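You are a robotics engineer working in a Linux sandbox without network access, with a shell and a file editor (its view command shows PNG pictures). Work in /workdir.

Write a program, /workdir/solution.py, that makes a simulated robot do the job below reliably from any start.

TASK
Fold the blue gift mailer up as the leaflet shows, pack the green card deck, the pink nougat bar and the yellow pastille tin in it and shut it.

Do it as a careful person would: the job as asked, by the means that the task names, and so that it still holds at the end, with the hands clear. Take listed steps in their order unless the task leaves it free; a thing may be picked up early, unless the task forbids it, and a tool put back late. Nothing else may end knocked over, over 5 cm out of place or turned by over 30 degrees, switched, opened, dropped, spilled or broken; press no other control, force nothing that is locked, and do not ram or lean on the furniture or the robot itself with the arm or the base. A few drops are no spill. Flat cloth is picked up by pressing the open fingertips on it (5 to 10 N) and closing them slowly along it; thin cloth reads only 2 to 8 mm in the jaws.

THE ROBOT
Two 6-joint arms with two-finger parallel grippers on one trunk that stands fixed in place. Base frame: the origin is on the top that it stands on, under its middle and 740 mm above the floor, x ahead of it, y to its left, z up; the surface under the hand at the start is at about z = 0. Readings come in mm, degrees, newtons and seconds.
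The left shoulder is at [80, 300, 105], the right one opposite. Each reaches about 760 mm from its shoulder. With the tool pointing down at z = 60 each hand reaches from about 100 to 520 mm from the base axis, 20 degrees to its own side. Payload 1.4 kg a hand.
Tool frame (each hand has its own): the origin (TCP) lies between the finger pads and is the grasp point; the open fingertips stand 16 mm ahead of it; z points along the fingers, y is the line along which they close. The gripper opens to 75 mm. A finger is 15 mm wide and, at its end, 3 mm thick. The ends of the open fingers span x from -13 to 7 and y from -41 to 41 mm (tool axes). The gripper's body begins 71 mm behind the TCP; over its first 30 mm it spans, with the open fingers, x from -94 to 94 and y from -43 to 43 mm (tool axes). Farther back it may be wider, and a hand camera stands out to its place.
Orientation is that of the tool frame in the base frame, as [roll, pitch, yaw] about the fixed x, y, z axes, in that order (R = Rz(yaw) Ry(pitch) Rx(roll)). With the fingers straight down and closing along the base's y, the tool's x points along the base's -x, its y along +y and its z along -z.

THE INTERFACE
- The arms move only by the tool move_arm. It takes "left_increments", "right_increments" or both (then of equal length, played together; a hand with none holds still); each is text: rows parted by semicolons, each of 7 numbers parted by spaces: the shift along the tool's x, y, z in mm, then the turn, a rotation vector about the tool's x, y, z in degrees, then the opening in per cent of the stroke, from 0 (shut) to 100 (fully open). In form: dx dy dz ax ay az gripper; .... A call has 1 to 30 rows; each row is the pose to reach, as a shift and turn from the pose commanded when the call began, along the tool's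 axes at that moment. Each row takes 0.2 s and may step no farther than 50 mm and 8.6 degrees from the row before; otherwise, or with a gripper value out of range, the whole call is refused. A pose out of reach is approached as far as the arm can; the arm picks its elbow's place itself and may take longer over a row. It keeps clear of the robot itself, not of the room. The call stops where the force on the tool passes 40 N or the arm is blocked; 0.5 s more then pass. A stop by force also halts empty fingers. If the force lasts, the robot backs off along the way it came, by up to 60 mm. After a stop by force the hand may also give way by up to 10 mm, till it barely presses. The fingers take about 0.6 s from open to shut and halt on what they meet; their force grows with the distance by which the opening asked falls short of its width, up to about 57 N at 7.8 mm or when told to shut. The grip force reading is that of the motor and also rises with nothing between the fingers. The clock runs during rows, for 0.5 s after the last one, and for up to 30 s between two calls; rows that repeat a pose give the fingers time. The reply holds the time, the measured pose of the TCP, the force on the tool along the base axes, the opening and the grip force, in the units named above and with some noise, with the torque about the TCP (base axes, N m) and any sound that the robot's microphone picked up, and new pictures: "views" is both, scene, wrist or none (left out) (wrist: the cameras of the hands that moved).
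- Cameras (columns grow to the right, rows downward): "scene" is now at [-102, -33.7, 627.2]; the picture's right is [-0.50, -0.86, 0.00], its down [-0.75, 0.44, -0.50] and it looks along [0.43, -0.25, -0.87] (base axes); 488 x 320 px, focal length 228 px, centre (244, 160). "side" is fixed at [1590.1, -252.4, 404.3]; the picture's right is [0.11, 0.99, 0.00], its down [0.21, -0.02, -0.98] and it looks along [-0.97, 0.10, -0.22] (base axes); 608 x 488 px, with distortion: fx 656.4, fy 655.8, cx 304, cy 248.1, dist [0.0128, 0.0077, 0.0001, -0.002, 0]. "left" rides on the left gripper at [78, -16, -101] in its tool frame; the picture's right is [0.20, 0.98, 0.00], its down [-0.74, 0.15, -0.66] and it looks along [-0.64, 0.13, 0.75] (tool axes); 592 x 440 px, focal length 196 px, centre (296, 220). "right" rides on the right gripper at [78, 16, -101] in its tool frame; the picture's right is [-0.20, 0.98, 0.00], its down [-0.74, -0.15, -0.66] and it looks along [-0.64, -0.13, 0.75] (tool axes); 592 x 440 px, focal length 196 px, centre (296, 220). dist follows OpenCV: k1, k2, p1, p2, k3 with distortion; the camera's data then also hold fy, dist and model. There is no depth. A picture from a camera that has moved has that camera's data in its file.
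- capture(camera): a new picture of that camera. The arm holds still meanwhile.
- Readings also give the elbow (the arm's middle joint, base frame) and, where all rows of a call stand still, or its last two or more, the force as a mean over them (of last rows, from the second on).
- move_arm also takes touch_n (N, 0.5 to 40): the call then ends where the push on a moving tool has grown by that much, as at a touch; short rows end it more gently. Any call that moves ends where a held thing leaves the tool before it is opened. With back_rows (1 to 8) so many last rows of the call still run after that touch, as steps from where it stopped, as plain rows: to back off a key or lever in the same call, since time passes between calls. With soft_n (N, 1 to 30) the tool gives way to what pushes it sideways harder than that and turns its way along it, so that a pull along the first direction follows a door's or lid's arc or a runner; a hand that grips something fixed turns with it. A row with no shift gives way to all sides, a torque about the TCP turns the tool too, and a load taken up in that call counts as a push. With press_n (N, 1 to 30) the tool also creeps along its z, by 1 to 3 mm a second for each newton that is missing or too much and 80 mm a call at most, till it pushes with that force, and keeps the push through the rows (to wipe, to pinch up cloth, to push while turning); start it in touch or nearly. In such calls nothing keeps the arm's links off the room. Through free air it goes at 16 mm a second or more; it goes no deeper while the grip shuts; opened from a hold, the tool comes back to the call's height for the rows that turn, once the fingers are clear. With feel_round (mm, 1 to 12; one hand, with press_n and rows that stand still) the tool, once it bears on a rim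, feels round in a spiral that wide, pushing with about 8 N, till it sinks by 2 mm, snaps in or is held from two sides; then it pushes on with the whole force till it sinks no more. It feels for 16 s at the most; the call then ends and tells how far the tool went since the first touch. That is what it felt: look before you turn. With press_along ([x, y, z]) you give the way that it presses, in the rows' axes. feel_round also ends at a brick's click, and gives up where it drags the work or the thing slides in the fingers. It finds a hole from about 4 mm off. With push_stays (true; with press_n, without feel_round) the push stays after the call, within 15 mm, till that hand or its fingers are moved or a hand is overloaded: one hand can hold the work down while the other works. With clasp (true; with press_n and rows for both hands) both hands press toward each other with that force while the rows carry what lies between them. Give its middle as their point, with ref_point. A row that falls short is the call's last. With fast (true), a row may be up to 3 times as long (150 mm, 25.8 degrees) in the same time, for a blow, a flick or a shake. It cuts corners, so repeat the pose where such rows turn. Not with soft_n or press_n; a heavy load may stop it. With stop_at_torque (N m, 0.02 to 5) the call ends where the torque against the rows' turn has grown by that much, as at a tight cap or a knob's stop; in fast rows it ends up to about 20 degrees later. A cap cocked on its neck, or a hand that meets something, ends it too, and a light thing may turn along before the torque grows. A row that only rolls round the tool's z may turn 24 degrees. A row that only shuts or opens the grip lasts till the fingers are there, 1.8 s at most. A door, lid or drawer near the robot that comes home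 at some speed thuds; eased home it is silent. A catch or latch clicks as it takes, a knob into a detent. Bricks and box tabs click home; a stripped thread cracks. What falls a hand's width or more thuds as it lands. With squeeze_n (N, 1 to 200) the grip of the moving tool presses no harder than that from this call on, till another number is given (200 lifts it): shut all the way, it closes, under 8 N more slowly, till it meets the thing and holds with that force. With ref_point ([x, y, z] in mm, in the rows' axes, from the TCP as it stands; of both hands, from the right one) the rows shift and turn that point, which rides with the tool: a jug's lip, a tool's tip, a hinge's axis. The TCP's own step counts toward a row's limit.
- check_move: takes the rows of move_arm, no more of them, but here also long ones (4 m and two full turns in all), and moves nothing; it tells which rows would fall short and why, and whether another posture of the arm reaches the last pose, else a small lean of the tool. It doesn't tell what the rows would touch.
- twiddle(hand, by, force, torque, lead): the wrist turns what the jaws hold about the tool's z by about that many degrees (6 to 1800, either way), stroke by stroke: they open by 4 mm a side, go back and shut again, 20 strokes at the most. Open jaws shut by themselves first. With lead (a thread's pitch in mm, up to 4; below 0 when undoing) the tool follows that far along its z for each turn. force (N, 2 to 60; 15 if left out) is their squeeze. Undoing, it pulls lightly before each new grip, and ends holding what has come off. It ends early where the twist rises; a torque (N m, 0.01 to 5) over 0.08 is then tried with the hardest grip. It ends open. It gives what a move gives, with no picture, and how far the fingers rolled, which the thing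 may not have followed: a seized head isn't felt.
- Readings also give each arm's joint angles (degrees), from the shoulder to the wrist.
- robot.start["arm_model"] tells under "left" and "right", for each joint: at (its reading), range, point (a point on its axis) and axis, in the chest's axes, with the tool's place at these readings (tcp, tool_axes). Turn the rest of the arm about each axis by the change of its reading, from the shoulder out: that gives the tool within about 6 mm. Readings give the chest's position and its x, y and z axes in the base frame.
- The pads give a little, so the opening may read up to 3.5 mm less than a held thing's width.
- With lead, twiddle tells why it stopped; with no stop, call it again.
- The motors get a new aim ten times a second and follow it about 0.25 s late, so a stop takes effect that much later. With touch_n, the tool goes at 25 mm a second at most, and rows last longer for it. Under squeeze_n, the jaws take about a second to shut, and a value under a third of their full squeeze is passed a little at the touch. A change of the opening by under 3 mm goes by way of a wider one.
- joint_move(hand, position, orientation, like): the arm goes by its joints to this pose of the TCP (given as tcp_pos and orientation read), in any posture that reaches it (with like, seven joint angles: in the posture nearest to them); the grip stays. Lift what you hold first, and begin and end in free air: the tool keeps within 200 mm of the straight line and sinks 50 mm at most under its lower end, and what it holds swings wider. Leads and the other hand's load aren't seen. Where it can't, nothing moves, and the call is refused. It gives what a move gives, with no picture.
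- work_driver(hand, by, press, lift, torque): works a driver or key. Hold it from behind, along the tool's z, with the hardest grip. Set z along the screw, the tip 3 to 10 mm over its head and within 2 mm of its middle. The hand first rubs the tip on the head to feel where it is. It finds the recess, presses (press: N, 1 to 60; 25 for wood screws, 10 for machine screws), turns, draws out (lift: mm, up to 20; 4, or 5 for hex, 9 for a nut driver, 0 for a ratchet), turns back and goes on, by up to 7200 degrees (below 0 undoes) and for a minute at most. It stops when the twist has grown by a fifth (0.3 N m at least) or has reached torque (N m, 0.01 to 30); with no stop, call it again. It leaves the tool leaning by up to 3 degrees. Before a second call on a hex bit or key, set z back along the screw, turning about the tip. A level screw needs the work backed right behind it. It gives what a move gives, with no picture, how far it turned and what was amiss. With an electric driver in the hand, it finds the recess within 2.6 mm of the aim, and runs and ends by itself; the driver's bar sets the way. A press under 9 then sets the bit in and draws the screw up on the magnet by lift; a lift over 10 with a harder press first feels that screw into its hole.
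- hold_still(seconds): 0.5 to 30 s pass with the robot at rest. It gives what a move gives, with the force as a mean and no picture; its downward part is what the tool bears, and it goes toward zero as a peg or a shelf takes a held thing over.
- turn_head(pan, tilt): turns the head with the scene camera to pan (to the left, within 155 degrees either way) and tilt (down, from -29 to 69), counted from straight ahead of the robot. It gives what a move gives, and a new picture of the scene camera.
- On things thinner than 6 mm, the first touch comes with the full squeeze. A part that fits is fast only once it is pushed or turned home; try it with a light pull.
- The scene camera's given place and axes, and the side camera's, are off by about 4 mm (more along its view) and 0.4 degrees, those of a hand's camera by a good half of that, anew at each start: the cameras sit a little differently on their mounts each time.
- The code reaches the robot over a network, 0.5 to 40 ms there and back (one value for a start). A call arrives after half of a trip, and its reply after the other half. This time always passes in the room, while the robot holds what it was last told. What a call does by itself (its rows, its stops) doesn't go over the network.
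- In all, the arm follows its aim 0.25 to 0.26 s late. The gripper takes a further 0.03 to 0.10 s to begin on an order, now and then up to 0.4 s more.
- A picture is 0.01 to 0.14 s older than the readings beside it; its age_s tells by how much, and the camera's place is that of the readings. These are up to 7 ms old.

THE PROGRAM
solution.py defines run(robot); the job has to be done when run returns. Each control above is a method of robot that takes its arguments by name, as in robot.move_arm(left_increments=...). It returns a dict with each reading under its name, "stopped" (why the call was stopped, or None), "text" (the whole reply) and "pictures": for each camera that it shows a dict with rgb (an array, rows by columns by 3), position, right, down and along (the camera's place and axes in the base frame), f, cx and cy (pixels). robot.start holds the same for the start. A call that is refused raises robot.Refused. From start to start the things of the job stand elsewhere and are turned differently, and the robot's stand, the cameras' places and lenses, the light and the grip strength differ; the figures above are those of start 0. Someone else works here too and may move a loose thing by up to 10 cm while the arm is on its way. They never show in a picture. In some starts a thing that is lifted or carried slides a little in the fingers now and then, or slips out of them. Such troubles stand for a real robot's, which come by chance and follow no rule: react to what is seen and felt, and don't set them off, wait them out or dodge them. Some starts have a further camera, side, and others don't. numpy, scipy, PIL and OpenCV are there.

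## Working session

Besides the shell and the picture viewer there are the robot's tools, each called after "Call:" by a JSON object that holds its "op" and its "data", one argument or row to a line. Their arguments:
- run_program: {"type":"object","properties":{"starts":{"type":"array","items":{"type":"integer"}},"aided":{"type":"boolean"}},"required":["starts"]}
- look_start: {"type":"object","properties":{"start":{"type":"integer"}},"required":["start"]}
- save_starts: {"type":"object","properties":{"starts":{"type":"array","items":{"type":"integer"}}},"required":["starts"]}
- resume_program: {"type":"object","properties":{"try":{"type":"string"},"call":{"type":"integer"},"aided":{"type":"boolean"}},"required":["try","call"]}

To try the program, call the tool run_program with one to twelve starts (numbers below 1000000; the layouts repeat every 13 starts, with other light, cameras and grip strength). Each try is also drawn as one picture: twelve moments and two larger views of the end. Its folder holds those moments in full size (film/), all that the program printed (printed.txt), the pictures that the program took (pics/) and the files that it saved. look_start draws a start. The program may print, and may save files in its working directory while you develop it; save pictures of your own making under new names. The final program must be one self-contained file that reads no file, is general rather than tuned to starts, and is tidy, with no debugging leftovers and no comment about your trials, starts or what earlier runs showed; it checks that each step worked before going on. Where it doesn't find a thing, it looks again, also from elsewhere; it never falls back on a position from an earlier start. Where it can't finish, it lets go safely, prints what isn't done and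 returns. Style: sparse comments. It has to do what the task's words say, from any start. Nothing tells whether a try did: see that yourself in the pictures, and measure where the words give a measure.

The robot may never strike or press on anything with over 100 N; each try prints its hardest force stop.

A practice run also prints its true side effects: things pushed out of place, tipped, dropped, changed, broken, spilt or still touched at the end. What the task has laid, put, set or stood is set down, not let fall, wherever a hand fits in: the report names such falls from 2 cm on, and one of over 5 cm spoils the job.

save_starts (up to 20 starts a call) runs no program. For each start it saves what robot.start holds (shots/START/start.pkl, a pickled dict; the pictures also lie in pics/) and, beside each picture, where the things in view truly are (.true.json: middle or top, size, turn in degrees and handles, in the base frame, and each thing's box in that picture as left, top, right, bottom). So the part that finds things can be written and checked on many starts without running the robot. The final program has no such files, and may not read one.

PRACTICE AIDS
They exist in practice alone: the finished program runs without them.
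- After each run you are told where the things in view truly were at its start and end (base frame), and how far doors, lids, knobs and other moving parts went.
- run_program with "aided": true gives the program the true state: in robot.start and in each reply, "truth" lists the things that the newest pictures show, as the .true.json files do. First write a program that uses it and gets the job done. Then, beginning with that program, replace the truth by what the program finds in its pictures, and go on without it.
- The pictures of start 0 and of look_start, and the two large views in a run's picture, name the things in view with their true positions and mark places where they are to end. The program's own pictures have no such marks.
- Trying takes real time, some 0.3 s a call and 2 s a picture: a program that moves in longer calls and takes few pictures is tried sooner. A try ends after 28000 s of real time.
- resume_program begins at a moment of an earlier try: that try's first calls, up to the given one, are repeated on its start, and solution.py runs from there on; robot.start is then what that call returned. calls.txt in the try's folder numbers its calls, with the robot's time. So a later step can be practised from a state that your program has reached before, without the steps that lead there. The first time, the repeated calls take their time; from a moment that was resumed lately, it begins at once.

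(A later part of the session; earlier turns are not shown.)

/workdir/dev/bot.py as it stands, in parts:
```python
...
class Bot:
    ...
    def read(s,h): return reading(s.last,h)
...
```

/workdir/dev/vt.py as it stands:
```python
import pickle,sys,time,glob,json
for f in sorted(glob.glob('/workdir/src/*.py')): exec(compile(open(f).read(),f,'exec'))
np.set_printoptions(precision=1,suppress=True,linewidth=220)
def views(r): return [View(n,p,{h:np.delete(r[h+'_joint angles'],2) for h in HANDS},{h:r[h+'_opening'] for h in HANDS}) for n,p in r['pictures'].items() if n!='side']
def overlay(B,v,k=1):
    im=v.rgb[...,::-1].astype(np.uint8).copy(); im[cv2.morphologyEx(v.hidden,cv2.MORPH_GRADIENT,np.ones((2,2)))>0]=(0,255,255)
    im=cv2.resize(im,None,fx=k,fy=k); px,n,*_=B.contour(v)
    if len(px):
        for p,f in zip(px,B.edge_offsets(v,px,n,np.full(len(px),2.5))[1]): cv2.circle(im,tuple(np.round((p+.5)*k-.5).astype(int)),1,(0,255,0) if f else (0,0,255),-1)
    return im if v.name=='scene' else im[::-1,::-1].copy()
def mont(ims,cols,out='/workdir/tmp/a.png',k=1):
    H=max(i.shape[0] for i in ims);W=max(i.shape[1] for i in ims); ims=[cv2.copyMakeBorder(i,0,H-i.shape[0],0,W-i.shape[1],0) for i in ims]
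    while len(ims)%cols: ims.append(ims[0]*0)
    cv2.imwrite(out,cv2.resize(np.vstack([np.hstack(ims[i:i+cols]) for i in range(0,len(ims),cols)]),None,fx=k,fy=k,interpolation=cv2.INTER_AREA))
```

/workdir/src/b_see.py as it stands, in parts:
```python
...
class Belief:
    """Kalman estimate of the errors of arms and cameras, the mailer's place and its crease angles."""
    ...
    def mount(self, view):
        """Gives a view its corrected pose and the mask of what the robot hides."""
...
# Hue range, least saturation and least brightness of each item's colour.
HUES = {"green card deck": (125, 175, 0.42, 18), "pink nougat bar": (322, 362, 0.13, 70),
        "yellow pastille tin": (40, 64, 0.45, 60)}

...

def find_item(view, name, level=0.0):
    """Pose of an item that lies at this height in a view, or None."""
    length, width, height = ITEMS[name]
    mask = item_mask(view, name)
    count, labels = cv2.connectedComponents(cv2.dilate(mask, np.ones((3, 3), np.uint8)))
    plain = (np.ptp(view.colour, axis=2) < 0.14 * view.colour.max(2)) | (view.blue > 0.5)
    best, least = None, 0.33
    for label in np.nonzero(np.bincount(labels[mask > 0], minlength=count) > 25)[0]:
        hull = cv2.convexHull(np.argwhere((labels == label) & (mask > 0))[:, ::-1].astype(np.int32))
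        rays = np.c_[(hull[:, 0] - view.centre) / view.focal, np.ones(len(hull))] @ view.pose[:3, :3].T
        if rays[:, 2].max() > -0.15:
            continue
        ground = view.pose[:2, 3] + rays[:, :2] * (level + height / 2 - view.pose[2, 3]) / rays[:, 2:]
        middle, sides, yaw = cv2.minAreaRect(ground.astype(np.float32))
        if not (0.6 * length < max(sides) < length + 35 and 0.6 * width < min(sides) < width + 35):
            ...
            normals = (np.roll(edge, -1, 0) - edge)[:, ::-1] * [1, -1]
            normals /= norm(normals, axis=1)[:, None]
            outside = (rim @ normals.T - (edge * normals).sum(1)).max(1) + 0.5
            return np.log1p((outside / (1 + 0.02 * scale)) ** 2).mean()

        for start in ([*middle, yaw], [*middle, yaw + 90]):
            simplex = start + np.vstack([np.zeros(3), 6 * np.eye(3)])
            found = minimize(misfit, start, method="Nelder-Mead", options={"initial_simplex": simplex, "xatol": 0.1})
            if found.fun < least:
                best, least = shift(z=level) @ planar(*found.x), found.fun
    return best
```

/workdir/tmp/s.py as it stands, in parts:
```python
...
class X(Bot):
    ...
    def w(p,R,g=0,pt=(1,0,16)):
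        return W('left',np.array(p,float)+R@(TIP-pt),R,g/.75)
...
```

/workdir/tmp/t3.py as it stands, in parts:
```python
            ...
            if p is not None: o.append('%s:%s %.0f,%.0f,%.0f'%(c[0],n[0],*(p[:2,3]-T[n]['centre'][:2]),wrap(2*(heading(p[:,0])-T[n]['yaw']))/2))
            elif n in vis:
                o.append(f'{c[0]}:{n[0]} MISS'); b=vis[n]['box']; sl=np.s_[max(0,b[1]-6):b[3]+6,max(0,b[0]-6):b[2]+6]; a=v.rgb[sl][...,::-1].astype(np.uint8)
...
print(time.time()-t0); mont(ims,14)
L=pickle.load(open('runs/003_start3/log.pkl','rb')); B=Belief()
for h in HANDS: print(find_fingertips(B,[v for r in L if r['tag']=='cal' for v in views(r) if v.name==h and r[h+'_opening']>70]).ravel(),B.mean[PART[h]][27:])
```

```bash
cd /workdir && cat dev/sim.py
```

```text
"""Local stand-in for the robot API: my own rough MuJoCo model, for catching geometry and logic errors."""
import sys,json,glob,pickle,time,mujoco
exec(open('/workdir/src/a_geom.py').read())
from scipy.spatial import ConvexHull
np.set_printoptions(precision=1,suppress=True,linewidth=200)
fmt=lambda v:' '.join('%.6g'%x for x in np.ravel(v))
def faces(V):
    H=ConvexHull(V); out=[]
    for e in np.unique(H.equations.round(4),axis=0):
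        P=V[abs(V@e[:3]+e[3])<.15]; c=P.mean(0); a=P[0]-c; b=np.cross(e[:3],a)
        if len(P)>2: out.append((P[np.argsort(np.arctan2((P-c)@b,(P-c)@a))],e[:3]))
    return out
TABLE={1:(540,-520),2:(535,-570),3:(535,-590),4:(490,-440),6:(545,-600),9:(540,-580),10:(535,-490),11:(535,-400)}
EDGE={0:(420,-50),5:(440,-42),7:(430,-47),8:(440,-42),12:(400,-47)}
def layout(k):
    T={}
    for f in glob.glob(f'/workdir/shots/{k}/pics/*.true.json'):
        for t in json.load(open(f))['things']:
            if 'size' in t and 'centre' in t: T[t['name']]=[*t['centre'][:2],t['yaw']]
    if k in TABLE: x,y=TABLE[k]; T['table']=[x-310,y+530,90]
    else: x,a=EDGE[k]; T['table']=[*apply(planar(x,0,a),[60,-310,0])[:2],a]; T['mailer leaflet']=[*apply(planar(30,-165,a),[-210,-96,0])[:2],a+180]
    return T
class Sim:
    Refused=type('Refused',(Exception,),{})
    def __init__(s,seed,err=1.,mu=1.2,mut=.5,soft=.07,keep=.57,jit=0):
        s.rng=r=np.random.default_rng(seed); s.L=L=layout(seed%13); st=pickle.load(open(f'/workdir/shots/{seed%13}/start.pkl','rb')); s.G=[]; meshes=[]; s.soft=soft; s.keep=keep
        for n in list(ITEMS)+['blue gift mailer']: L[n]=L[n]+jit*r.uniform(-1,1,3)*([12,12,180] if n in ITEMS else [6,6,2])
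        def geom(body,V,col,kind,name,mass=.05,mu=mut,edge=None):
            i=len(s.G); s.G.append((body,faces(V),col,edge,name)); meshes.append(f'<mesh name="m{i}" vertex="{fmt(V/1000)}"/>')
            ct,ca={'L':(1,2|4|8),'R':(2,1|4|8),'card':(4,15),'room':(8,7),'none':(0,0)}[kind]
            return f'<geom name="{name}#{i}" type="mesh" mesh="m{i}" mass="{mass}" contype="{ct}" conaffinity="{ca}" friction="{mu} .003 .0001" condim="{4 if mu>1 else 3}"/>'
        W=geom('world',apply(planar(*L['table']),cuboid((-530,530),(-310,310),(-30,0))),(165,163,156),'none','tablev')
        W+=f'<geom name="table#" type="box" size=".53 .31 .015" pos="{fmt([L["table"][0]/1000,L["table"][1]/1000,-.015])}" euler="0 0 {np.radians(L["table"][2])}" contype="8" conaffinity="7" friction="{mut}"/>'
        W+=geom('world',apply(planar(*L['mailer leaflet']),[(x,y,z) for x in(-210,210) for y,z in((-96,0),(96,0),(96,255),(40,265))]),(150,135,112),'room','leaflet')
        W+=geom('world',np.array([p+[18*cos(a),18*sin(a),4] for p in(MAST[0],np.array([-175,0,580])) for a in range(0,360,45)]),(95,103,125),'room','mast')
        s.E={}; act=''
        for h in HANDS:
            g=SIGN[h]; k=h[0].upper(); s.E[h]=E=dict(dq=r.normal(0,[.6,.8,.8,1.8,1.5,1.5])*err,cam=shift(*r.normal(0,1.4,3)*err)@turn(r.normal(0,.15,3)*err))
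            Z0=np.array([0,0,0,0,90,0.]); C=links(h,Z0); A=arm_shapes(h,Z0); loc=lambda i,j:apply(inv(C[j]),A[i])*[.85,.85,1]; dark=(62,62,62)
            H=hand_shapes(h,0); fing=''
            for j,d in enumerate((1,-1)):
                fing+=f'<body name="{h}f{j}" gravcomp="1"><joint name="{h}f{j}" type="slide" axis="0 {d} 0" range="-.001 .0385" damping="60" armature="1"/>'+geom(f'{h}f{j}',H[2*j][:12],dark,k,k+'fin',.02,mu)+geom(f'{h}f{j}',H[2*j][8:],dark,k,k+'fin',.02,mu)+geom(f'{h}f{j}',H[2*j+1],dark,k,k+'heel',.02,mu)+'</body>'
            hand=f'<body name="{h}tip" gravcomp="1" pos="{fmt(WRIST_TO_TIP/1000)}">'+''.join(geom(h+'tip',V,dark,k,k+n,m,mu) for V,n,m in zip(H[4:],('hous','cyl','cam','stalk'),(.25,.4,.05,.01)))+fing+'</body>'
            spec=[(shoulder(h)+r.normal(0,[8,4,4])*err,g*Z,''),([20,0,0],Y,geom(h+'1',loc(0,0),(225,220,215),k,k+'upper',1)),([0,0,UPPER],Y,geom(h+'2',loc(1,1),dark,k,k+'elbow',.4)+geom(h+'2',loc(2,1),(225,220,215),k,k+'fore',.6)),(FORE,Y,geom(h+'3',loc(3,2),dark,k,k+'j5',.4)),([0,0,WRIST],g*X,''),([0,0,0],g*Z,hand)]
            W+=geom('world',A[4],dark,'none','foot')
            for i,(p,a,ge) in enumerate(spec):
                W+=f'<body name="{h}{i}" gravcomp="1" pos="{fmt(np.array(p)/1000)}" euler="{fmt(r.normal(0,.002,3)*err)}"><joint name="{h}{i}" axis="{fmt(a)}" armature=".03" frictionloss="{[.5,.5,.5,.08,.04,.04][i]}"/>'+(ge or '<inertial pos="0 0 0" mass=".1" diaginertia="1e-4 1e-4 1e-4"/>')
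                kp=[300,400,440,60,18,15][i]; act+=f'<position joint="{h}{i}" kp="{kp}" kv="{kp*.08}"/>'
            W+='</body>'*6; act+=f'<position joint="{h}f0" kp="29000" forcerange="-114 114"/>'
        def panel(n):
            V=PANELS[n][3]; area=cv2.contourArea(V[:,:2].astype(np.float32))
            x=geom(n,np.vstack([V-[0,0,1.5],V+[0,0,1.5]]),(52,92,145),'card',n,area*4.5e-7,edge=(140,125,105))
            if 'inner' in n:
                for y in(-29,29): x+=geom(n,cuboid(np.array([243,246])*SIGN[n.split()[0]],(y-10,y+10),(0,3)),(230,230,230),'none','tab',1e-6)
            for c in CREASES:
                if PANELS[c][0]==n: x+=f'<body name="{c}"><joint name="{c}" pos="{fmt(PANELS[c][1]/1000)}" axis="{fmt(PANELS[c][2])}" range="-1.6 2.46" damping=".004" armature="4e-5"/>'+panel(c)+'</body>'
            return x
        free=lambda n,p,g:f'<body name="{n}" pos="{p[0]/1000} {p[1]/1000} 0" euler="0 0 {np.radians(p[2])}"><freejoint name="{n}"/>{g}</body>'
        W+=free('base',L['blue gift mailer'],panel('base'))
        for (n,z),col,m in zip(ITEMS.items(),((25,100,60),(215,135,155),(215,175,50)),(.09,.07,.05)):
            W+=free(n,L[n],geom(n,cuboid((-.5,.5),(-.5,.5),(0,1))*z,col,'card',n.split()[-1],m)+geom(n,cuboid((-.4,.4),(-.3,.3),(.9,1.02))*z,(225,222,210),'none','label',1e-5))
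        ex=''.join(f'<exclude body1="{h} outer" body2="{h} inner"/>' for h in HANDS); eq=''.join(f'<joint joint1="{h}f0" joint2="{h}f1" solref=".004 1"/>' for h in HANDS)
        s.m=m=mujoco.MjModel.from_xml_string(f'<mujoco><compiler angle="radian" boundinertia="1e-9"/><option timestep=".002" integrator="implicitfast" cone="elliptic" impratio="10" noslip_iterations="2"><flag multiccd="enable"/></option><default><geom solref=".005 1" solimp=".98 .999 .0005"/></default><asset>{"".join(meshes)}</asset><worldbody>{W}</worldbody><contact>{ex}</contact><equality>{eq}</equality><actuator>{act}</actuator></mujoco>')
        s.d=d=mujoco.MjData(m); s.names=[m.geom(i).name.split('#')[0] for i in range(m.ngeom)]
        s.qi={h:[m.joint(f'{h}{i}').qposadr[0] for i in range(6)] for h in HANDS}; s.cj=[m.joint(c).id for c in CREASES]; s.cq=m.jnt_qposadr[s.cj]; s.cd=m.jnt_dofadr[s.cj]
        s.wid=np.array([np.ptp(PANELS[c][3]@abs(PANELS[c][2])) for c in CREASES])/100; s.rest=np.zeros(16); s.peak=np.zeros(16); s.lock={h:False for h in HANDS}
        s.cmd={};s.q={};s.g={};s.qf={};s.gf={}
        for h in HANDS:
            T=shift(*st[h+'_tcp_pos']); T[:3,:3]=Rotation.from_euler('xyz',st[h+'_orientation'],degrees=True).as_matrix(); s.cmd[h]=T; s.q[h]=solve(h,T@inv(TIP_TO_TCP))[0]; s.qf[h]=s.q[h].copy(); s.g[h]=s.gf[h]=75.
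            d.qpos[s.qi[h]]=s.rad(h,s.q[h]); d.joint(h+'f0').qpos=d.joint(h+'f1').qpos=.0375
        s.head=list(st['head pan, tilt']); s.f=st['pictures']['scene']['f']; s.herr=shift(*r.normal(0,[2,2,4])*err)@turn(r.normal(0,.25,3)*err)
        s.F={h:np.zeros(3) for h in HANDS}; s.hits={}; s.sound=[]; s.calls=0; s.npic=0; s.frames=[]; s.film=None; s.worst=0
        mujoco.mj_forward(m,d); s.run(.3); s.start=s.reply(['scene','left','right'])
    def rad(s,h,q): return np.radians(q-[0,0,0,0,90,0]+s.E[h]['dq'])
    def readq(s,h): return np.degrees(s.d.qpos[s.qi[h]])+[0,0,0,0,90,0]-s.E[h]['dq']
    def body(s,n):
        b=s.d.body(n); T=shift(*b.xpos*1000); T[:3,:3]=b.xmat.reshape(3,3); return T
    def angles(s): return dict(zip(CREASES,np.degrees(s.d.qpos[s.cq])))
    def tick(s):
        m,d=s.m,s.d; th=d.qpos[s.cq]; s.peak=np.maximum(s.peak,abs(th)); y=.1
        k=np.where(s.peak<y,.5,np.maximum(s.soft,.5*y/np.maximum(y,y+(s.peak-y)*.6)))
        lo=np.sign(th)*np.maximum(abs(th)-y,0)*.49; s.rest=np.where(th>0,np.maximum(s.rest,lo-(s.rest<0)*.5),np.minimum(s.rest,lo+(s.rest>0)*.5))
        s.rest+=np.where((s.peak>y)&(s.keep*th>s.rest),s.keep*th-s.rest,0)*.02/4
        m.jnt_stiffness[s.cj]=k*s.wid; m.qpos_spring[s.cq]=s.rest; m.dof_frictionloss[s.cd]=.002*s.wid
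        for h in HANDS:
            b=d.body(h+' inner'); Ti=s.body(h+' inner'); B=s.body('base'); p=apply(inv(B)@Ti,[SIGN[h]*243.5,0,1.5])
            if not s.lock[h] and abs(abs(p[0])-86.4)<2.5 and p[2]<6.5: s.lock[h]=True; s.sound.append('a click')
            if s.lock[h]:
                for c in('outer','top','inner'): i=CREASES.index(f'{h} {c}'); m.jnt_stiffness[s.cj[i]]=3; m.qpos_spring[s.cq[i]]=np.pi/2
        for i,h in enumerate(HANDS):
            s.qf[h]+=(s.q[h]-s.qf[h])*.2; s.gf[h]+=np.clip(s.g[h]-s.gf[h],-2.5,2.5)
            d.ctrl[7*i:7*i+6]=s.rad(h,s.qf[h]); d.ctrl[7*i+6]=(s.gf[h]-(6 if s.gf[h]<.1 else 0))/2000
        mujoco.mj_step(m,d,10)
        f=np.zeros(6); F={'L':np.zeros(3),'R':np.zeros(3)}; tot={}
        for i,(a,b) in enumerate(d.contact.geom):
            a,b=s.names[a],s.names[b]
            if a[0] in 'LR' or b[0] in 'LR' or 'leaflet' in(a,b) or 'mast' in(a,b):
                mujoco.mj_contactForce(m,d,i,f); w=d.contact.frame[i].reshape(3,3).T@f[:3]; key='-'.join(sorted((a,b))); tot[key]=tot.get(key,0)+w*(1 if a<b else -1)
                if a[0] in F: F[a[0]]-=w
                if b[0] in F: F[b[0]]+=w
        for k,w in tot.items(): s.hits[k]=max(s.hits.get(k,0),norm(w))
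        for h in HANDS: s.F[h]+=(F[h[0].upper()]-s.F[h])*.4
        if s.film and d.time>=s.film[0]: s.film[0]+=s.film[1]; s.frames.append((d.time,d.qpos.copy()))
    def run(s,t,to=None,limit=None):
        a={h:s.q[h].copy() for h in to or {}}; n=max(1,round(t/.02))
        for i in range(n):
            for h in a: s.q[h]=a[h]+(to[h]-a[h])*(i+1)/n
            s.tick()
            for h in limit or {}:
                if norm(s.F[h])>40 or norm(s.F[h]-limit[h][0])>limit[h][1]: s.worst=max(s.worst,norm(s.F[h])); return h
    def camera(s,c):
        if c=='scene':
            pan,tilt=s.head; T=shift(-160,0,660)@turn(pan*Z)@shift(67,0,-33)@turn(tilt*Y); T[:3,:3]=T[:3,:3]@np.array([-Y,-Z,X]).T; return T,T@s.herr,s.f,488,320
        g=SIGN[c]; M=shift(77,16*g,-117); M[:3,:3]=Rotation.from_matrix(np.array([[-.2*g,.98,0],[-.74,-.15*g,-.66],[-.64,-.13*g,.75]]).T).as_matrix()
        return links(c,s.readq(c))[4]@M,s.body(c+'tip')@M@s.E[c]['cam'],195.9,592,440
    def draw(s,T,f,w,h,skip='',k=2):
        f,w,h=f*k,w*k,h*k; im=np.full((h,w,3),(130,95,60),np.uint8); zb=np.zeros((h,w),np.float32); V=inv(T); light=V[:3,:3]@np.array([.3,.4,.87])
        U=((np.arange(w)-w/2+.5)/f).astype(np.float32); Vv=((np.arange(h)-h/2+.5)/f).astype(np.float32)
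        for body,F,col,edge,name in s.G:
            if name in skip: continue
            M=V@s.body(body); R,t=M[:3,:3],M[:3,3]
            for P,n0 in F:
                n=R@n0; dd=n@(R@P[0]+t)
                if dd>-1e-3: continue
                P=P@R.T+t; z=P[:,2]-8
                if z.max()<0: continue
                if z.min()<0:
                    o=[]
                    for i in range(len(P)):
                        if z[i-1]*z[i]<0: o.append(P[i-1]+(P[i]-P[i-1])*z[i-1]/(z[i-1]-z[i]))
                        if z[i]>=0: o.append(P[i])
                    P=np.array(o)
                u=P[:,:2]/P[:,2:]*f+[w/2-.5,h/2-.5]; x0,y0=np.maximum(np.ceil(u.min(0)),0).astype(int); x1,y1=np.minimum(u.max(0)+1,[w,h]).astype(int)
                if x1<=x0 or y1<=y0: continue
                a=u; b=np.roll(u,-1,0); ys=np.arange(y0,y1)[:,None]; tt=(ys-a[:,1])/(b[:,1]-a[:,1]+1e-9); xs=a[:,0]+tt*(b[:,0]-a[:,0]); ok=(tt>=0)&(tt<=1); xx=np.arange(x0,x1)
                mk=(xx>=np.where(ok,xs,1e9).min(1)[:,None])&(xx<=np.where(ok,xs,-1e9).max(1)[:,None])
                q=(n/dd).astype(np.float32); iz=q[0]*U[x0:x1]+(q[1]*Vv[y0:y1]+q[2])[:,None]; Zs=zb[y0:y1,x0:x1]; mk&=iz>Zs; Zs[mk]=iz[mk]
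                im[y0:y1,x0:x1][mk]=np.array(edge if edge and abs(n0[2])<.5 else col)*(.72+.3*n@light)
        return cv2.resize(im,None,fx=1/k,fy=1/k,interpolation=cv2.INTER_AREA)
    def picture(s,c):
        T,Tt,f,w,h=s.camera(c); k=c[0].upper(); s.npic+=1
        im=cv2.GaussianBlur(s.draw(Tt,f,w,h,(k+'cam',k+'stalk')),(0,0),.5)+s.rng.normal(0,2,(h,w,3))
        return dict(rgb=im.clip(0,255).astype(np.uint8),position=T[:3,3],right=T[:3,0],down=T[:3,1],along=T[:3,2],f=f,cx=w/2,cy=h/2)
    def truth(s):
        o=[dict(name='blue gift mailer '+c,now=a) for c,a in s.angles().items()]
        for n in['base',*ITEMS]:
            T=s.body(n); o.append(dict(name='blue gift mailer' if n=='base' else n,centre=apply(T,[0,0,1.5 if n=='base' else 8]).round(1).tolist(),yaw=round(heading(T[:,0]),1),tilt=round(np.degrees(np.arccos(min(1,T[2,2]))))))
        return o
    def reply(s,cams=(),stopped=None,**more):
        o=dict(stopped=stopped,clock=s.d.time,pictures={c:s.picture(c) for c in cams},truth=s.truth(),**more); s.calls+=1
        for h in HANDS:
            q=s.readq(h); T=links(h,q)[4]@TIP_TO_TCP
            o.update({h+'_tcp_pos':T[:3,3].round(1).tolist(),h+'_orientation':Rotation.from_matrix(T[:3,:3]).as_euler('xyz',degrees=True).round(1).tolist(),h+'_joint angles':np.insert(q,2,0).round(1).tolist(),
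              h+'_contact_force':(s.F[h]+s.rng.normal(0,1.2,3)).round(1).tolist(),h+'_opening':max(0,round(float(s.d.joint(h+'f0').qpos[0]+s.d.joint(h+'f1').qpos[0])*1000,1))})
        if s.sound: o['sound']=', '.join(s.sound)
        o['text']=o.get('sound',''); s.sound=[]; return o
    def move_arm(s,views=None,touch_n=None,squeeze_n=None,**k):
        rows={h:np.array([r.split() for r in k.pop(h+'_increments').split(';')],float) for h in HANDS if h+'_increments' in k}; assert not k,k
        n={len(r) for r in rows.values()}; assert len(n)==1 and max(n)<=30; n=max(n); c0=dict(s.cmd); more={}; stop=None; lim={h:(s.F[h].copy(),touch_n or 99) for h in rows}
        for h,r in rows.items():
            P=[np.eye(4)]+[shift(*x[:3])@turn(x[3:6]) for x in r]
            for a,b in zip(P,P[1:]):
                if norm((b-a)[:3,3])>50 or norm(turn_of(inv(a)@b))>8.6: raise s.Refused('row too long')
            if r[:,6].min()<0 or r[:,6].max()>100: raise s.Refused('grip')
            if squeeze_n: s.m.actuator_forcerange[7*HANDS.index(h)+6]=[-2*min(57,squeeze_n),114]
        for i in range(n):
            to={}; t=.2
            for h,r in rows.items():
                T=c0[h]@shift(*r[i,:3])@turn(r[i,3:6]); q,mg=solve(h,T@inv(TIP_TO_TCP))
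                if mg<0 or body_gap(h,q)<-6: more[h+' hand out of reach, approached as far as the arm can']=f'row {i+1} q {q} gap {body_gap(h,q):.0f}'; continue
                dist=norm((T-s.cmd[h])[:3,3]); t=max(t,abs(q-s.q[h]).max()/100,dist/25 if touch_n else 0)
                if abs(T-s.cmd[h]).max()<1e-3: t=max(t,abs(r[i,6]*.75-s.g[h])/110)
                s.cmd[h]=T; to[h]=q; s.g[h]=r[i,6]*.75
            stop=s.run(t,to,lim)
            if stop or more: break
        if stop:
            for h in rows: s.q[h]=s.readq(h); s.cmd[h]=links(h,s.q[h])[4]@TIP_TO_TCP
        s.run(.5)
        return s.reply({'both':['scene',*rows],'scene':['scene'],'wrist':list(rows)}.get(views,[]),stop and f'stopped in row {i+1} ({stop} hand): force',**more)
    def joint_move(s,hand,position,orientation,like=None):
        T=shift(*position); T[:3,:3]=Rotation.from_euler('xyz',orientation,degrees=True).as_matrix(); q,mg=solve(hand,T@inv(TIP_TO_TCP))
        if mg<0: raise s.Refused('no posture')
        s.cmd[hand]=T; s.run(.4+abs(q-s.q[hand]).max()/50,{hand:q}); s.run(.5); return s.reply()
    def capture(s,camera): return s.reply([camera])
    def hold_still(s,seconds): s.run(seconds); return s.reply()
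    def turn_head(s,pan,tilt): s.head=[pan,tilt]; s.run(1); return s.reply(['scene'])
    def view(s,eye,at,f=420,w=400,h=300):
        z=np.array(at,float)-eye; z/=norm(z); x=np.cross(z,Z); x/=norm(x); T=shift(*eye); T[:3,:3]=np.array([x,np.cross(z,x),z]).T
        return s.draw(T,f,w,h,('mast','Lupper','Rupper','Lelbow','Relbow','Lfore','Rfore'),1)
if __name__=='__main__':
    o=[]
    for k in(3,12):
        s=Sim(k); t=time.time(); s.run(5); print(time.time()-t); t=time.time(); s.picture('left'); print(time.time()-t,s.truth()[-4:],s.hits)
        st=pickle.load(open(f'/workdir/shots/{k}/start.pkl','rb')); print(st['pictures']['scene']['position'],s.start['pictures']['scene']['position'])
        o.append(np.hstack([s.start['pictures']['scene']['rgb'],st['pictures']['scene']['rgb'],cv2.resize(s.start['pictures']['right']['rgb'],(430,320))]))
    cv2.imwrite('/workdir/tmp/a.png',np.vstack(o)[...,::-1])
```

```bash
cd /workdir && cat dev/bot.py dev/e8.py; sed -i "s/elif n in vis:/elif n in vis and 'box' in vis[n]:/" tmp/t3.py && rm -f tmp/a.png && python tmp/t3.py
```

```text
import sys
_out=open('out.txt','w')
def say(*a): print(*a,file=_out,flush=True)
class Short(Exception): pass
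class Bot:
    def __init__(s,robot):
        s.r=robot; s.last=robot.start; s.log=[]; s.truth={}
        s.cmd={h:s.read(h) for h in SIDE}
        s.grip={h:s.last[h+'_opening']/0.75 for h in SIDE}
        s.n=0; s.took(robot.start,'start')
    def read(s,h): return reading(s.last,h)
    def took(s,rep,tag=''):
        s.last={**s.last,**rep}
        for t in rep.get('truth') or []: s.truth[t['name'].replace('blue gift mailer','').strip() or 'base']=dict(t,n=s.n)
        s.log.append(dict(s.last,tag=tag,cmd=dict(s.cmd),own=list(rep),pictures=rep.get('pictures',{}))); s.n+=1
        return rep
    def rows(s,h,way,step,turn):
        p,R=s.cmd[h]; g=s.grip[h]; out=[]
        for w in way:
            q=p if w[0] is None else np.asarray(w[0],float); Q=R if len(w)<2 or w[1] is None else w[1]
            g=w[2] if len(w)>2 else g
            d=rv(R.T@Q); n=int(max(1,np.ceil(np.linalg.norm(q-p)/step),np.ceil(np.linalg.norm(d)/turn)))
            for i in range(1,n+1): out.append((p+(q-p)*i/n,R@vr(d*i/n),g))
            p,R=q,Q
        for p,R,g in out:
            q,m=ik(h,p,R)
            if m<1: raise Short(f'{h} {p} {q} {m}')
        return out
    def go(s,left=None,right=None,step=30,turn=7,views=None,tag='',**kw):
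        plan={h:s.rows(h,w,step,turn) for h,w in(('left',left),('right',right)) if w}
        n=max(map(len,plan.values()))
        for v in plan.values(): v+= [v[-1]]*(n-len(v))
        for i in range(0,n,30):
            a={}
            for h,v in plan.items():
                p,R=s.cmd[h]
                a[h+'_increments']='; '.join(' '.join('%.3f'%x for x in np.r_[R.T@(q-p),rv(R.T@Q),np.clip(g,0,100)]) for q,Q,g in v[i:i+30])
                e=v[i:i+30][-1]; s.cmd[h]=e[:2]; s.grip[h]=e[2]
            if views and i+30>=n: a['views']=views
            rep=s.took(s.r.move_arm(**a,**kw),tag)
            odd={k:v for k,v in rep.items() if k not in s.r.start and 'allow a turn' not in k and 'mean' not in k and 'stop' not in k}
            if odd: say('   NOTE',odd)
            if rep['stopped'] or any('out of reach' in k for k in odd):
                say('STOP',rep['stopped'])
                for h in plan: s.cmd[h]=s.read(h)
                break
        for h in plan: s.show(h,tag)
        return rep
    def swing(s,h,p,R,g=None,**kw):
        a=ik(h,*s.cmd[h])[0]; b=ik(h,np.asarray(p,float),R)[0]; n=int(np.ceil(abs(b-a).max()/5))+1
        return s.go(**{h:[(*fk(h,a+(b-a)*i/n),s.grip[h] if g is None else g) for i in range(1,n+1)]},step=45,turn=8.4,**kw)
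    def show(s,h,tag=''):
        p,R=s.read(h); c,C=s.cmd[h]
        say(s.n-1,tag,h[0],'p',p,'err',p-c,rv(R@C.T),'F',np.array(s.last[h+'_contact_force']),'o',s.last[h+'_opening'])
    def jump(s,h,p,R,g=None,**kw):
        s.cmd[h]=(np.asarray(p,float),R)
        rep=s.took(s.r.joint_move(hand=h,position=list(map(float,p)),orientation=list(map(float,rpy(R))),**kw),'jump'); s.show(h,'jump'); return rep
    def snap(s,c,tag=''): return s.took(s.r.capture(camera=c),tag)
    def angles(s,cam=None):
        if cam: s.snap(cam)
        b=s.truth.get('base',{})
        say('   T',b.get('centre'),b.get('yaw'),b.get('tilt'),{''.join(w[0] for w in k.split()):t['now'] for k,t in s.truth.items() if 'now' in t and t['n']==s.n-1 and abs(t['now'])>0.4})
    def save(s): pickle.dump(s.log,open('log.pkl','wb'))
def run(robot):
    b=X(robot); W=b.W; show=b.show; b.show=lambda *a:None
    def w(p,R,g=0,pt=(1,0,16)):
        return W('left',np.array(p,float)+R@(TIP-pt),R,g/.75)
    def L(*ws,**k):
        b.go(left=[w(*x) for x in ws],**k)
        if k.get('views'): show('left'); b.angles()
    def up(): return sum(b.truth[k]['now'] for k in('left outer wall','left wall top','left inner wall'))>1.5
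    def land(y,R,g,A):
        L(([-255,y,35],R,g,A),([-249,y,8],R,g,A))
        for z in np.arange(2,-6,-1.5):
            L(([-249,y,z],R,g,A)); F=b.last['left_contact_force'][2]
            if F>4.5: break
        z0=z+F/2.4
        L(([-249,y,z0],R,g,A)); L(([-236,y,z0],R,g,A),step=3); show('left'); return z0
    def two():
        say('two'); g=48; O=lambda yaw,roll,lean: rz(yaw)@rx(roll)@tool(0,lean,0)
        A=(6,25,16); B=(6,-25,16)
        z0=land(-43,O(5,3,0),g,A)
        L(([-236,-43,z0+6],O(5,-2,0),g,A),step=2,views='wrist')
        L(([-236,-43,z0+16],O(5,-14,3),g,A),step=2.5,views='wrist')
        if not up(): return
        L(([-233,6,z0+4],O(-10,-14,8),g,B),turn=3,views='wrist')
        L(([-233,6,z0+10],O(-12,-14,28),g,B),([-225,6,z0+12],O(-15,0,28),g,B),([-220,20,z0+14],O(0,0,28),g,B),views='wrist')
        return up()
    def one():
        say('one'); O=lambda yaw,roll,lean: rz(yaw)@ry(-lean)@rx(roll)@tool(0,0,-90)
        A=(-4,0,16); B=(6,0,16)
        z0=land(5,O(-8,0,5),0,A)
        L(([-235,5,z0+18],O(-8,0,5),0,A),step=3,views='wrist')
        if not up(): return
        L(([-235,5,z0+18],O(-8,35,5),0,A),views='wrist')
        L(([-235,5,z0+18],O(15,35,10),0,A),([-235,5,z0+18],O(15,35,40),0,A),views='wrist')
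        L(([-220,0,z0+14],O(0,0,50),0,B),views='wrist')
        return up()
    try:
        b.jump('right',[230,-300,130],DOWN); b.jump('left',[300,300,130],DOWN)
        Rr=tool(160,30,-20)
        b.swing('right',*W('right',[80,0,30],Rr)); b.go(right=[W('right',[80,0,0],Rr)],step=10)
        a=one(); L(([-265,0,30],tool(0,30,-90)))
        if not (two() or a and one()): return
        R=tool(0,50,-90)
        L(([-215,0,20],R),([-148,0,15],tool(0,62,-90)),step=12,views='scene')
        arc=lambda a,l:([-93-55*cs(a)[0],0,55*cs(a)[1]],tool(0,l,-90))
        L(arc(30,60),arc(45,60),step=8,views='scene'); L(arc(10,65),step=12,views='scene')
        L(arc(30,60),arc(60,55),arc(90,40),step=8,views='scene'); L(arc(60,55),arc(10,65),step=12,views='scene')
        b.took(robot.hold_still(seconds=4)); b.angles('scene')
        L(arc(30,60),arc(60,55),arc(90,40),arc(120,20),step=8,views='scene'); L(arc(90,40),arc(60,55),arc(20,65),step=12,views='scene')
        L(arc(60,55),arc(90,40),arc(120,20),arc(145,10),step=8,views='scene'); b.snap('side'); L(arc(120,20),arc(90,40),arc(60,55),arc(30,65),step=12,views='scene')
        b.took(robot.hold_still(seconds=8)); b.angles('scene')
    finally: b.save()
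0 0.85 0.99 | s:p -0,2,-1 | s:y -1,2,1 | r:g 4,4,-5
1 0.85 1.00 | s:g MISS | s:p MISS | s:y 9,-5,-1 | r:p MISS | r:y 7,3,-2
2 0.82 0.97 | s:g MISS | s:p 3,0,1 | s:y 3,1,-1 | r:p MISS | r:y 4,-5,-0 | l:g -9,-2,0
3 0.84 0.99 | s:g MISS | s:p 9,5,8 | s:y 2,3,1 | r:p MISS | r:y -12,-5,2 | l:g MISS
4 0.81 1.00 | s:p 0,-6,0 | s:y 1,-7,-3 | r:y MISS | l:g MISS
5 0.65 0.99 | s:p 8,-4,0 | s:y 8,-2,1 | r:g MISS
6 0.86 0.99 | s:g MISS | s:p 3,5,-0 | s:y 2,5,1 | r:p -0,-2,4 | r:y 8,-3,4 | l:g -3,-1,4
7 0.71 0.97 | s:p 6,-1,-1 | s:y 7,-2,-1 | r:g MISS
8 0.77 0.98 | s:g MISS | s:p 8,-0,-0 | s:y 6,-1,-0 | r:g MISS
9 0.86 0.98 | s:g MISS | s:p 1,-2,-0 | s:y MISS | r:p 6,3,0 | r:y MISS | l:g 1,-8,2
10 0.79 0.99 | s:g MISS | s:p 0,-4,-0 | s:y -0,-3,-1 | r:p -6,-9,2 | l:g MISS
11 0.74 1.00 | s:p -1,-0,-1 | s:y -1,-1,2 | r:p -4,-11,3 | l:g MISS
12 0.82 0.98 | s:p 2,-0,1 | s:y MISS | r:g MISS
8.90424394607544
[-0.2 -1.5 -0.5 -1.2] [ 0.2  0.8  0.2 -0.   0.   0. ]
[ 2.8 -1.   1.5 -0.8] [-1.4  0.4  1.1 -0.  -0.  -0. ]
```

View /workdir/tmp/a.png

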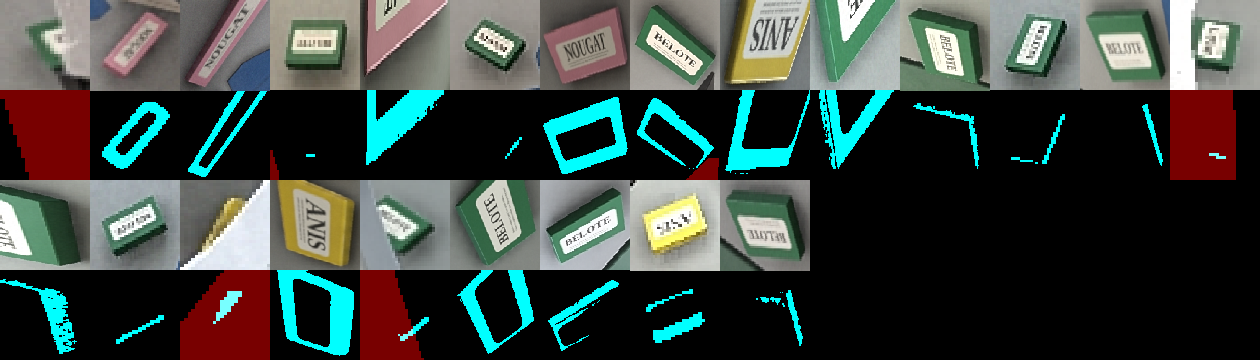

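```bash
cd /workdir && cat > tmp/t4.py <<'E'
exec(open('dev/vt.py').read())
for i in range(13):
    r=pickle.load(open(f'shots/{i}/start.pkl','rb')); B=Belief(); V={v.name:B.mount(v) for v in views(r)}; o=[i]
    for c,v in V.items():
        vis={t['name']:t for t in json.load(open(f'shots/{i}/pics/000_{c}.true.json'))['things']}
        for n,(lo,hi) in zip(ITEMS,((100,190),(310,375),(30,70))):
            if n in vis and 'box' in vis[n]:
                b=vis[n]['box']; h,s,val=cv2.split(cv2.cvtColor(v.colour[b[1]:b[3],b[0]:b[2]],cv2.COLOR_RGB2HSV)); m=((h-lo)%360<hi-lo)&(s>.14)
                if m.sum()>60: o.append('%s%s h%.0f-%.0f s%.0f/%.0f/%.0f v%.0f'%(c[0],n[0],*np.percentile((h[m]-lo)%360+lo,[10,90]),*np.percentile(s[m]*100,[20,50,90]),np.median(val[m])))
    print(*o,sep=' | ')
E
python tmp/t4.py
```

```text
0 | sp h336-346 s18/22/26 v175 | sy h44-48 s27/46/63 v182 | rg h139-145 s35/42/49 v129
1 | sg h136-144 s18/25/32 v107 | sp h340-347 s18/23/27 v155 | sy h43-48 s27/47/68 v142 | rp h337-346 s24/28/34 v149 | ry h43-48 s40/65/71 v135
2 | sg h129-147 s19/25/36 v112 | sp h339-350 s17/21/28 v162 | sy h41-46 s24/40/58 v137 | rp h331-342 s23/28/29 v169 | ry h45-48 s47/70/76 v148 | lg h136-141 s42/47/49 v99
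3 | sg h138-151 s19/29/37 v109 | sp h345-353 s20/23/31 v126 | sy h43-48 s27/47/70 v137 | rp h339-345 s25/31/32 v133 | ry h44-49 s38/66/71 v138 | lg h138-145 s35/44/48 v113
4 | sp h339-346 s18/23/28 v176 | sy h44-48 s27/45/64 v164 | ry h45-48 s38/61/67 v187 | lg h140-146 s40/45/48 v141
5 | sp h336-347 s18/22/28 v175 | sy h43-47 s26/42/59 v180 | rg h120-134 s21/37/43 v129
6 | sg h141-151 s23/34/46 v122 | sp h342-351 s19/23/27 v155 | sy h43-47 s26/45/62 v161 | rp h338-346 s23/28/30 v171 | ry h45-48 s49/67/71 v161 | lg h141-144 s40/49/50 v116
7 | sp h340-347 s19/23/30 v193 | sy h44-48 s26/47/61 v193 | rg h121-136 s26/36/42 v119
8 | sg h146-163 s17/25/37 v119 | sp h338-348 s18/23/28 v155 | sy h43-47 s26/46/64 v166 | rg h133-144 s34/38/44 v98
9 | sg h141-153 s20/30/49 v122 | sp h342-353 s19/23/32 v146 | sy h43-47 s26/40/58 v163 | rp h342-348 s25/30/31 v158 | ry h43-48 s44/67/73 v164 | lg h141-145 s41/47/49 v126
10 | sg h140-150 s20/32/47 v109 | sp h340-350 s18/22/30 v141 | sy h43-47 s30/49/63 v173 | rp h340-347 s25/30/32 v155 | lg h138-148 s38/46/49 v98
11 | sp h341-348 s18/22/30 v176 | sy h45-48 s28/46/63 v210 | rp h341-349 s25/27/32 v216 | lg h141-155 s27/40/46 v136
12 | sp h327-342 s16/20/25 v235 | sy h49-58 s25/39/57 v239 | rg h131-143 s25/37/43 v108
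```

```bash
cd /workdir && python - <<'E'
s=open('src/b_see.py').read()
s=s.replace('''(125, 175, 0.42, 18), "pink nougat bar": (322, 362, 0.13, 70),
        "yellow pastille tin": (40, 64, 0.45, 60)}''','''(115, 172, 0.22, 25), "pink nougat bar": (322, 362, 0.12, 60),
        "yellow pastille tin": (39, 64, 0.3, 60)}''')
open('src/b_see.py','w').write(s)
E
cat > tmp/t5.py <<'E'
src=open('tmp/t3.py').read()
exec(open('dev/vt.py').read())
f=open('src/b_see.py').read(); f=f[f.index('def find_item'):]
k=[0]
import re
def rep(m): k[0]+=1; return f'WHY.append(({k[0]},int((labels==label).sum()))); continue'
f=re.sub('continue',rep,f).replace('            if found.fun < least','            WHY.append(round(float(found.fun),2))\n            if found.fun < least').replace('    length, width, height = ITEMS[name]','    length, width, height = ITEMS[name]; WHY.clear()')
WHY=[]; exec(f)
exec(src.split('\n',1)[1].replace("MISS'","MISS {[w for w in WHY if type(w)==float or w[1]>150][:5]}'").split('L=pickle')[0])
E
rm -f tmp/a.png; python tmp/t5.py
```

```text
0 0.85 0.99 | s:p -0,2,-0 | s:y -0,2,-0 | r:g 5,7,-1
1 0.85 1.00 | s:g MISS [(2, 1929)] | s:p MISS [(2, 151), 0.49, 0.49] | s:y 9,-5,-0 | r:p 16,-4,-2 | r:y 8,3,-4
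2 0.82 0.97 | s:g 0,7,-1 | s:p 3,0,1 | s:y 3,1,0 | r:p MISS [(2, 2740)] | r:y 3,-5,-0 | l:g -9,-1,1
3 0.84 0.99 | s:g -0,6,-2 | s:p 8,6,6 | s:y 2,4,0 | r:p MISS [0.56, 0.56, (1, 753), (1, 155)] | r:y -12,-4,1 | l:g 8,1,2
4 0.81 1.00 | s:p 1,-6,0 | s:y 1,-7,0 | r:y MISS [(4, 3331), (2, 4924)] | l:g MISS [(2, 2579), (2, 1784), (3, 1317)]
5 0.65 0.99 | s:p 8,-4,0 | s:y 7,-3,2 | r:g MISS [(2, 2329), (2, 151)]
6 0.86 0.99 | s:g 0,7,-0 | s:p MISS [0.39, 0.39] | s:y 4,7,-4 | r:p -0,-2,3 | r:y 8,-4,4 | l:g -2,-1,3
7 0.71 0.97 | s:p 7,-2,-1 | s:y 7,-2,-1 | r:g MISS [0.35, 1.85]
8 0.77 0.98 | s:g MISS [] | s:p 7,-0,0 | s:y 7,-2,-1 | r:g MISS [0.52, 0.52, (2, 2294), (4, 188)]
9 0.86 0.98 | s:g 3,-1,2 | s:p MISS [0.37, 0.37] | s:y MISS [(2, 923), (2, 912), (2, 1223)] | r:p 6,3,1 | r:y 10,6,2 | l:g 1,-8,2
10 0.79 0.99 | s:g -17,-2,90 | s:p MISS [0.34, 0.34] | s:y 0,-2,-1 | r:p MISS [0.35, 0.35] | l:g 4,4,-2
11 0.74 1.00 | s:p -1,-0,-1 | s:y -1,-0,-0 | r:p -4,-11,3 | l:g -8,-2,2
12 0.82 0.98 | s:p 2,-0,1 | s:y 3,-1,2 | r:g MISS [0.39, 1.5, (2, 213)]
9.720100402832031
```

```bash
cd /workdir && sed -i 's/(322, 362, 0.12, 60)/(322, 362, 0.14, 60)/; s/best, least = None, 0.33/best, least = None, 0.7/' src/b_see.py; ls runs/012_start4/pics; cat > tmp/t6.py <<'E'
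exec(open('dev/vt.py').read())
ims=[]
for k in (4,11,12):
    L=pickle.load(open(f'runs/012_start{k}/log.pkl','rb'))
    r=[r for r in L if 'scene' in r['pictures']]; print([x['head pan, tilt'] for x in r]); ims.append(r[1]['pictures']['scene']['rgb'][...,::-1])
    print([t for x in L for t in x.get('truth') or [] if 'leaf' in t['name']][:1])
for k in (1,2,6,9,0,5): ims.append(cv2.imread(f'shots/{k}/pics/000_scene.png'))
mont(ims,3)
E
rm -f tmp/a.png; python tmp/t6.py
```

```text
000_left.json
000_left.png
000_right.json
000_right.png
000_scene.json
000_scene.png
000_side.json
000_side.png
001_scene.json
001_scene.png
004_scene.json
004_scene.png
087_scene.json
087_scene.png
088_left.json
088_left.png
089_right.json
089_right.png
127_scene.json
127_scene.png
128_left.json
128_left.png
129_right.json
129_right.png
[[18.2, 64.4], [-0.1, 62.0], [-0.1, 62.0], [-0.1, 62.0], [-0.1, 62.0]]
[{'name': 'mailer leaflet', 'centre': [390.0, -204.0, 133.0], 'size': [420.0, 193.0, 265.0], 'yaw': -89.0, 'tilt': 0, 'foot_top_z': [0.0, 265.0]}]
[[12.0, 61.4], [0.0, 62.0], [0.0, 62.0], [0.0, 62.0], [0.0, 62.0]]
[{'name': 'mailer leaflet', 'centre': [428.0, -171.0, 133.0], 'size': [420.0, 193.0, 265.0], 'yaw': -91.0, 'tilt': 0, 'foot_top_z': [0.0, 265.0]}]
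[[-11.0, 64.3], [0.0, 62.1], [0.0, 62.1], [0.0, 62.1], [0.0, 62.1]]
[]
```

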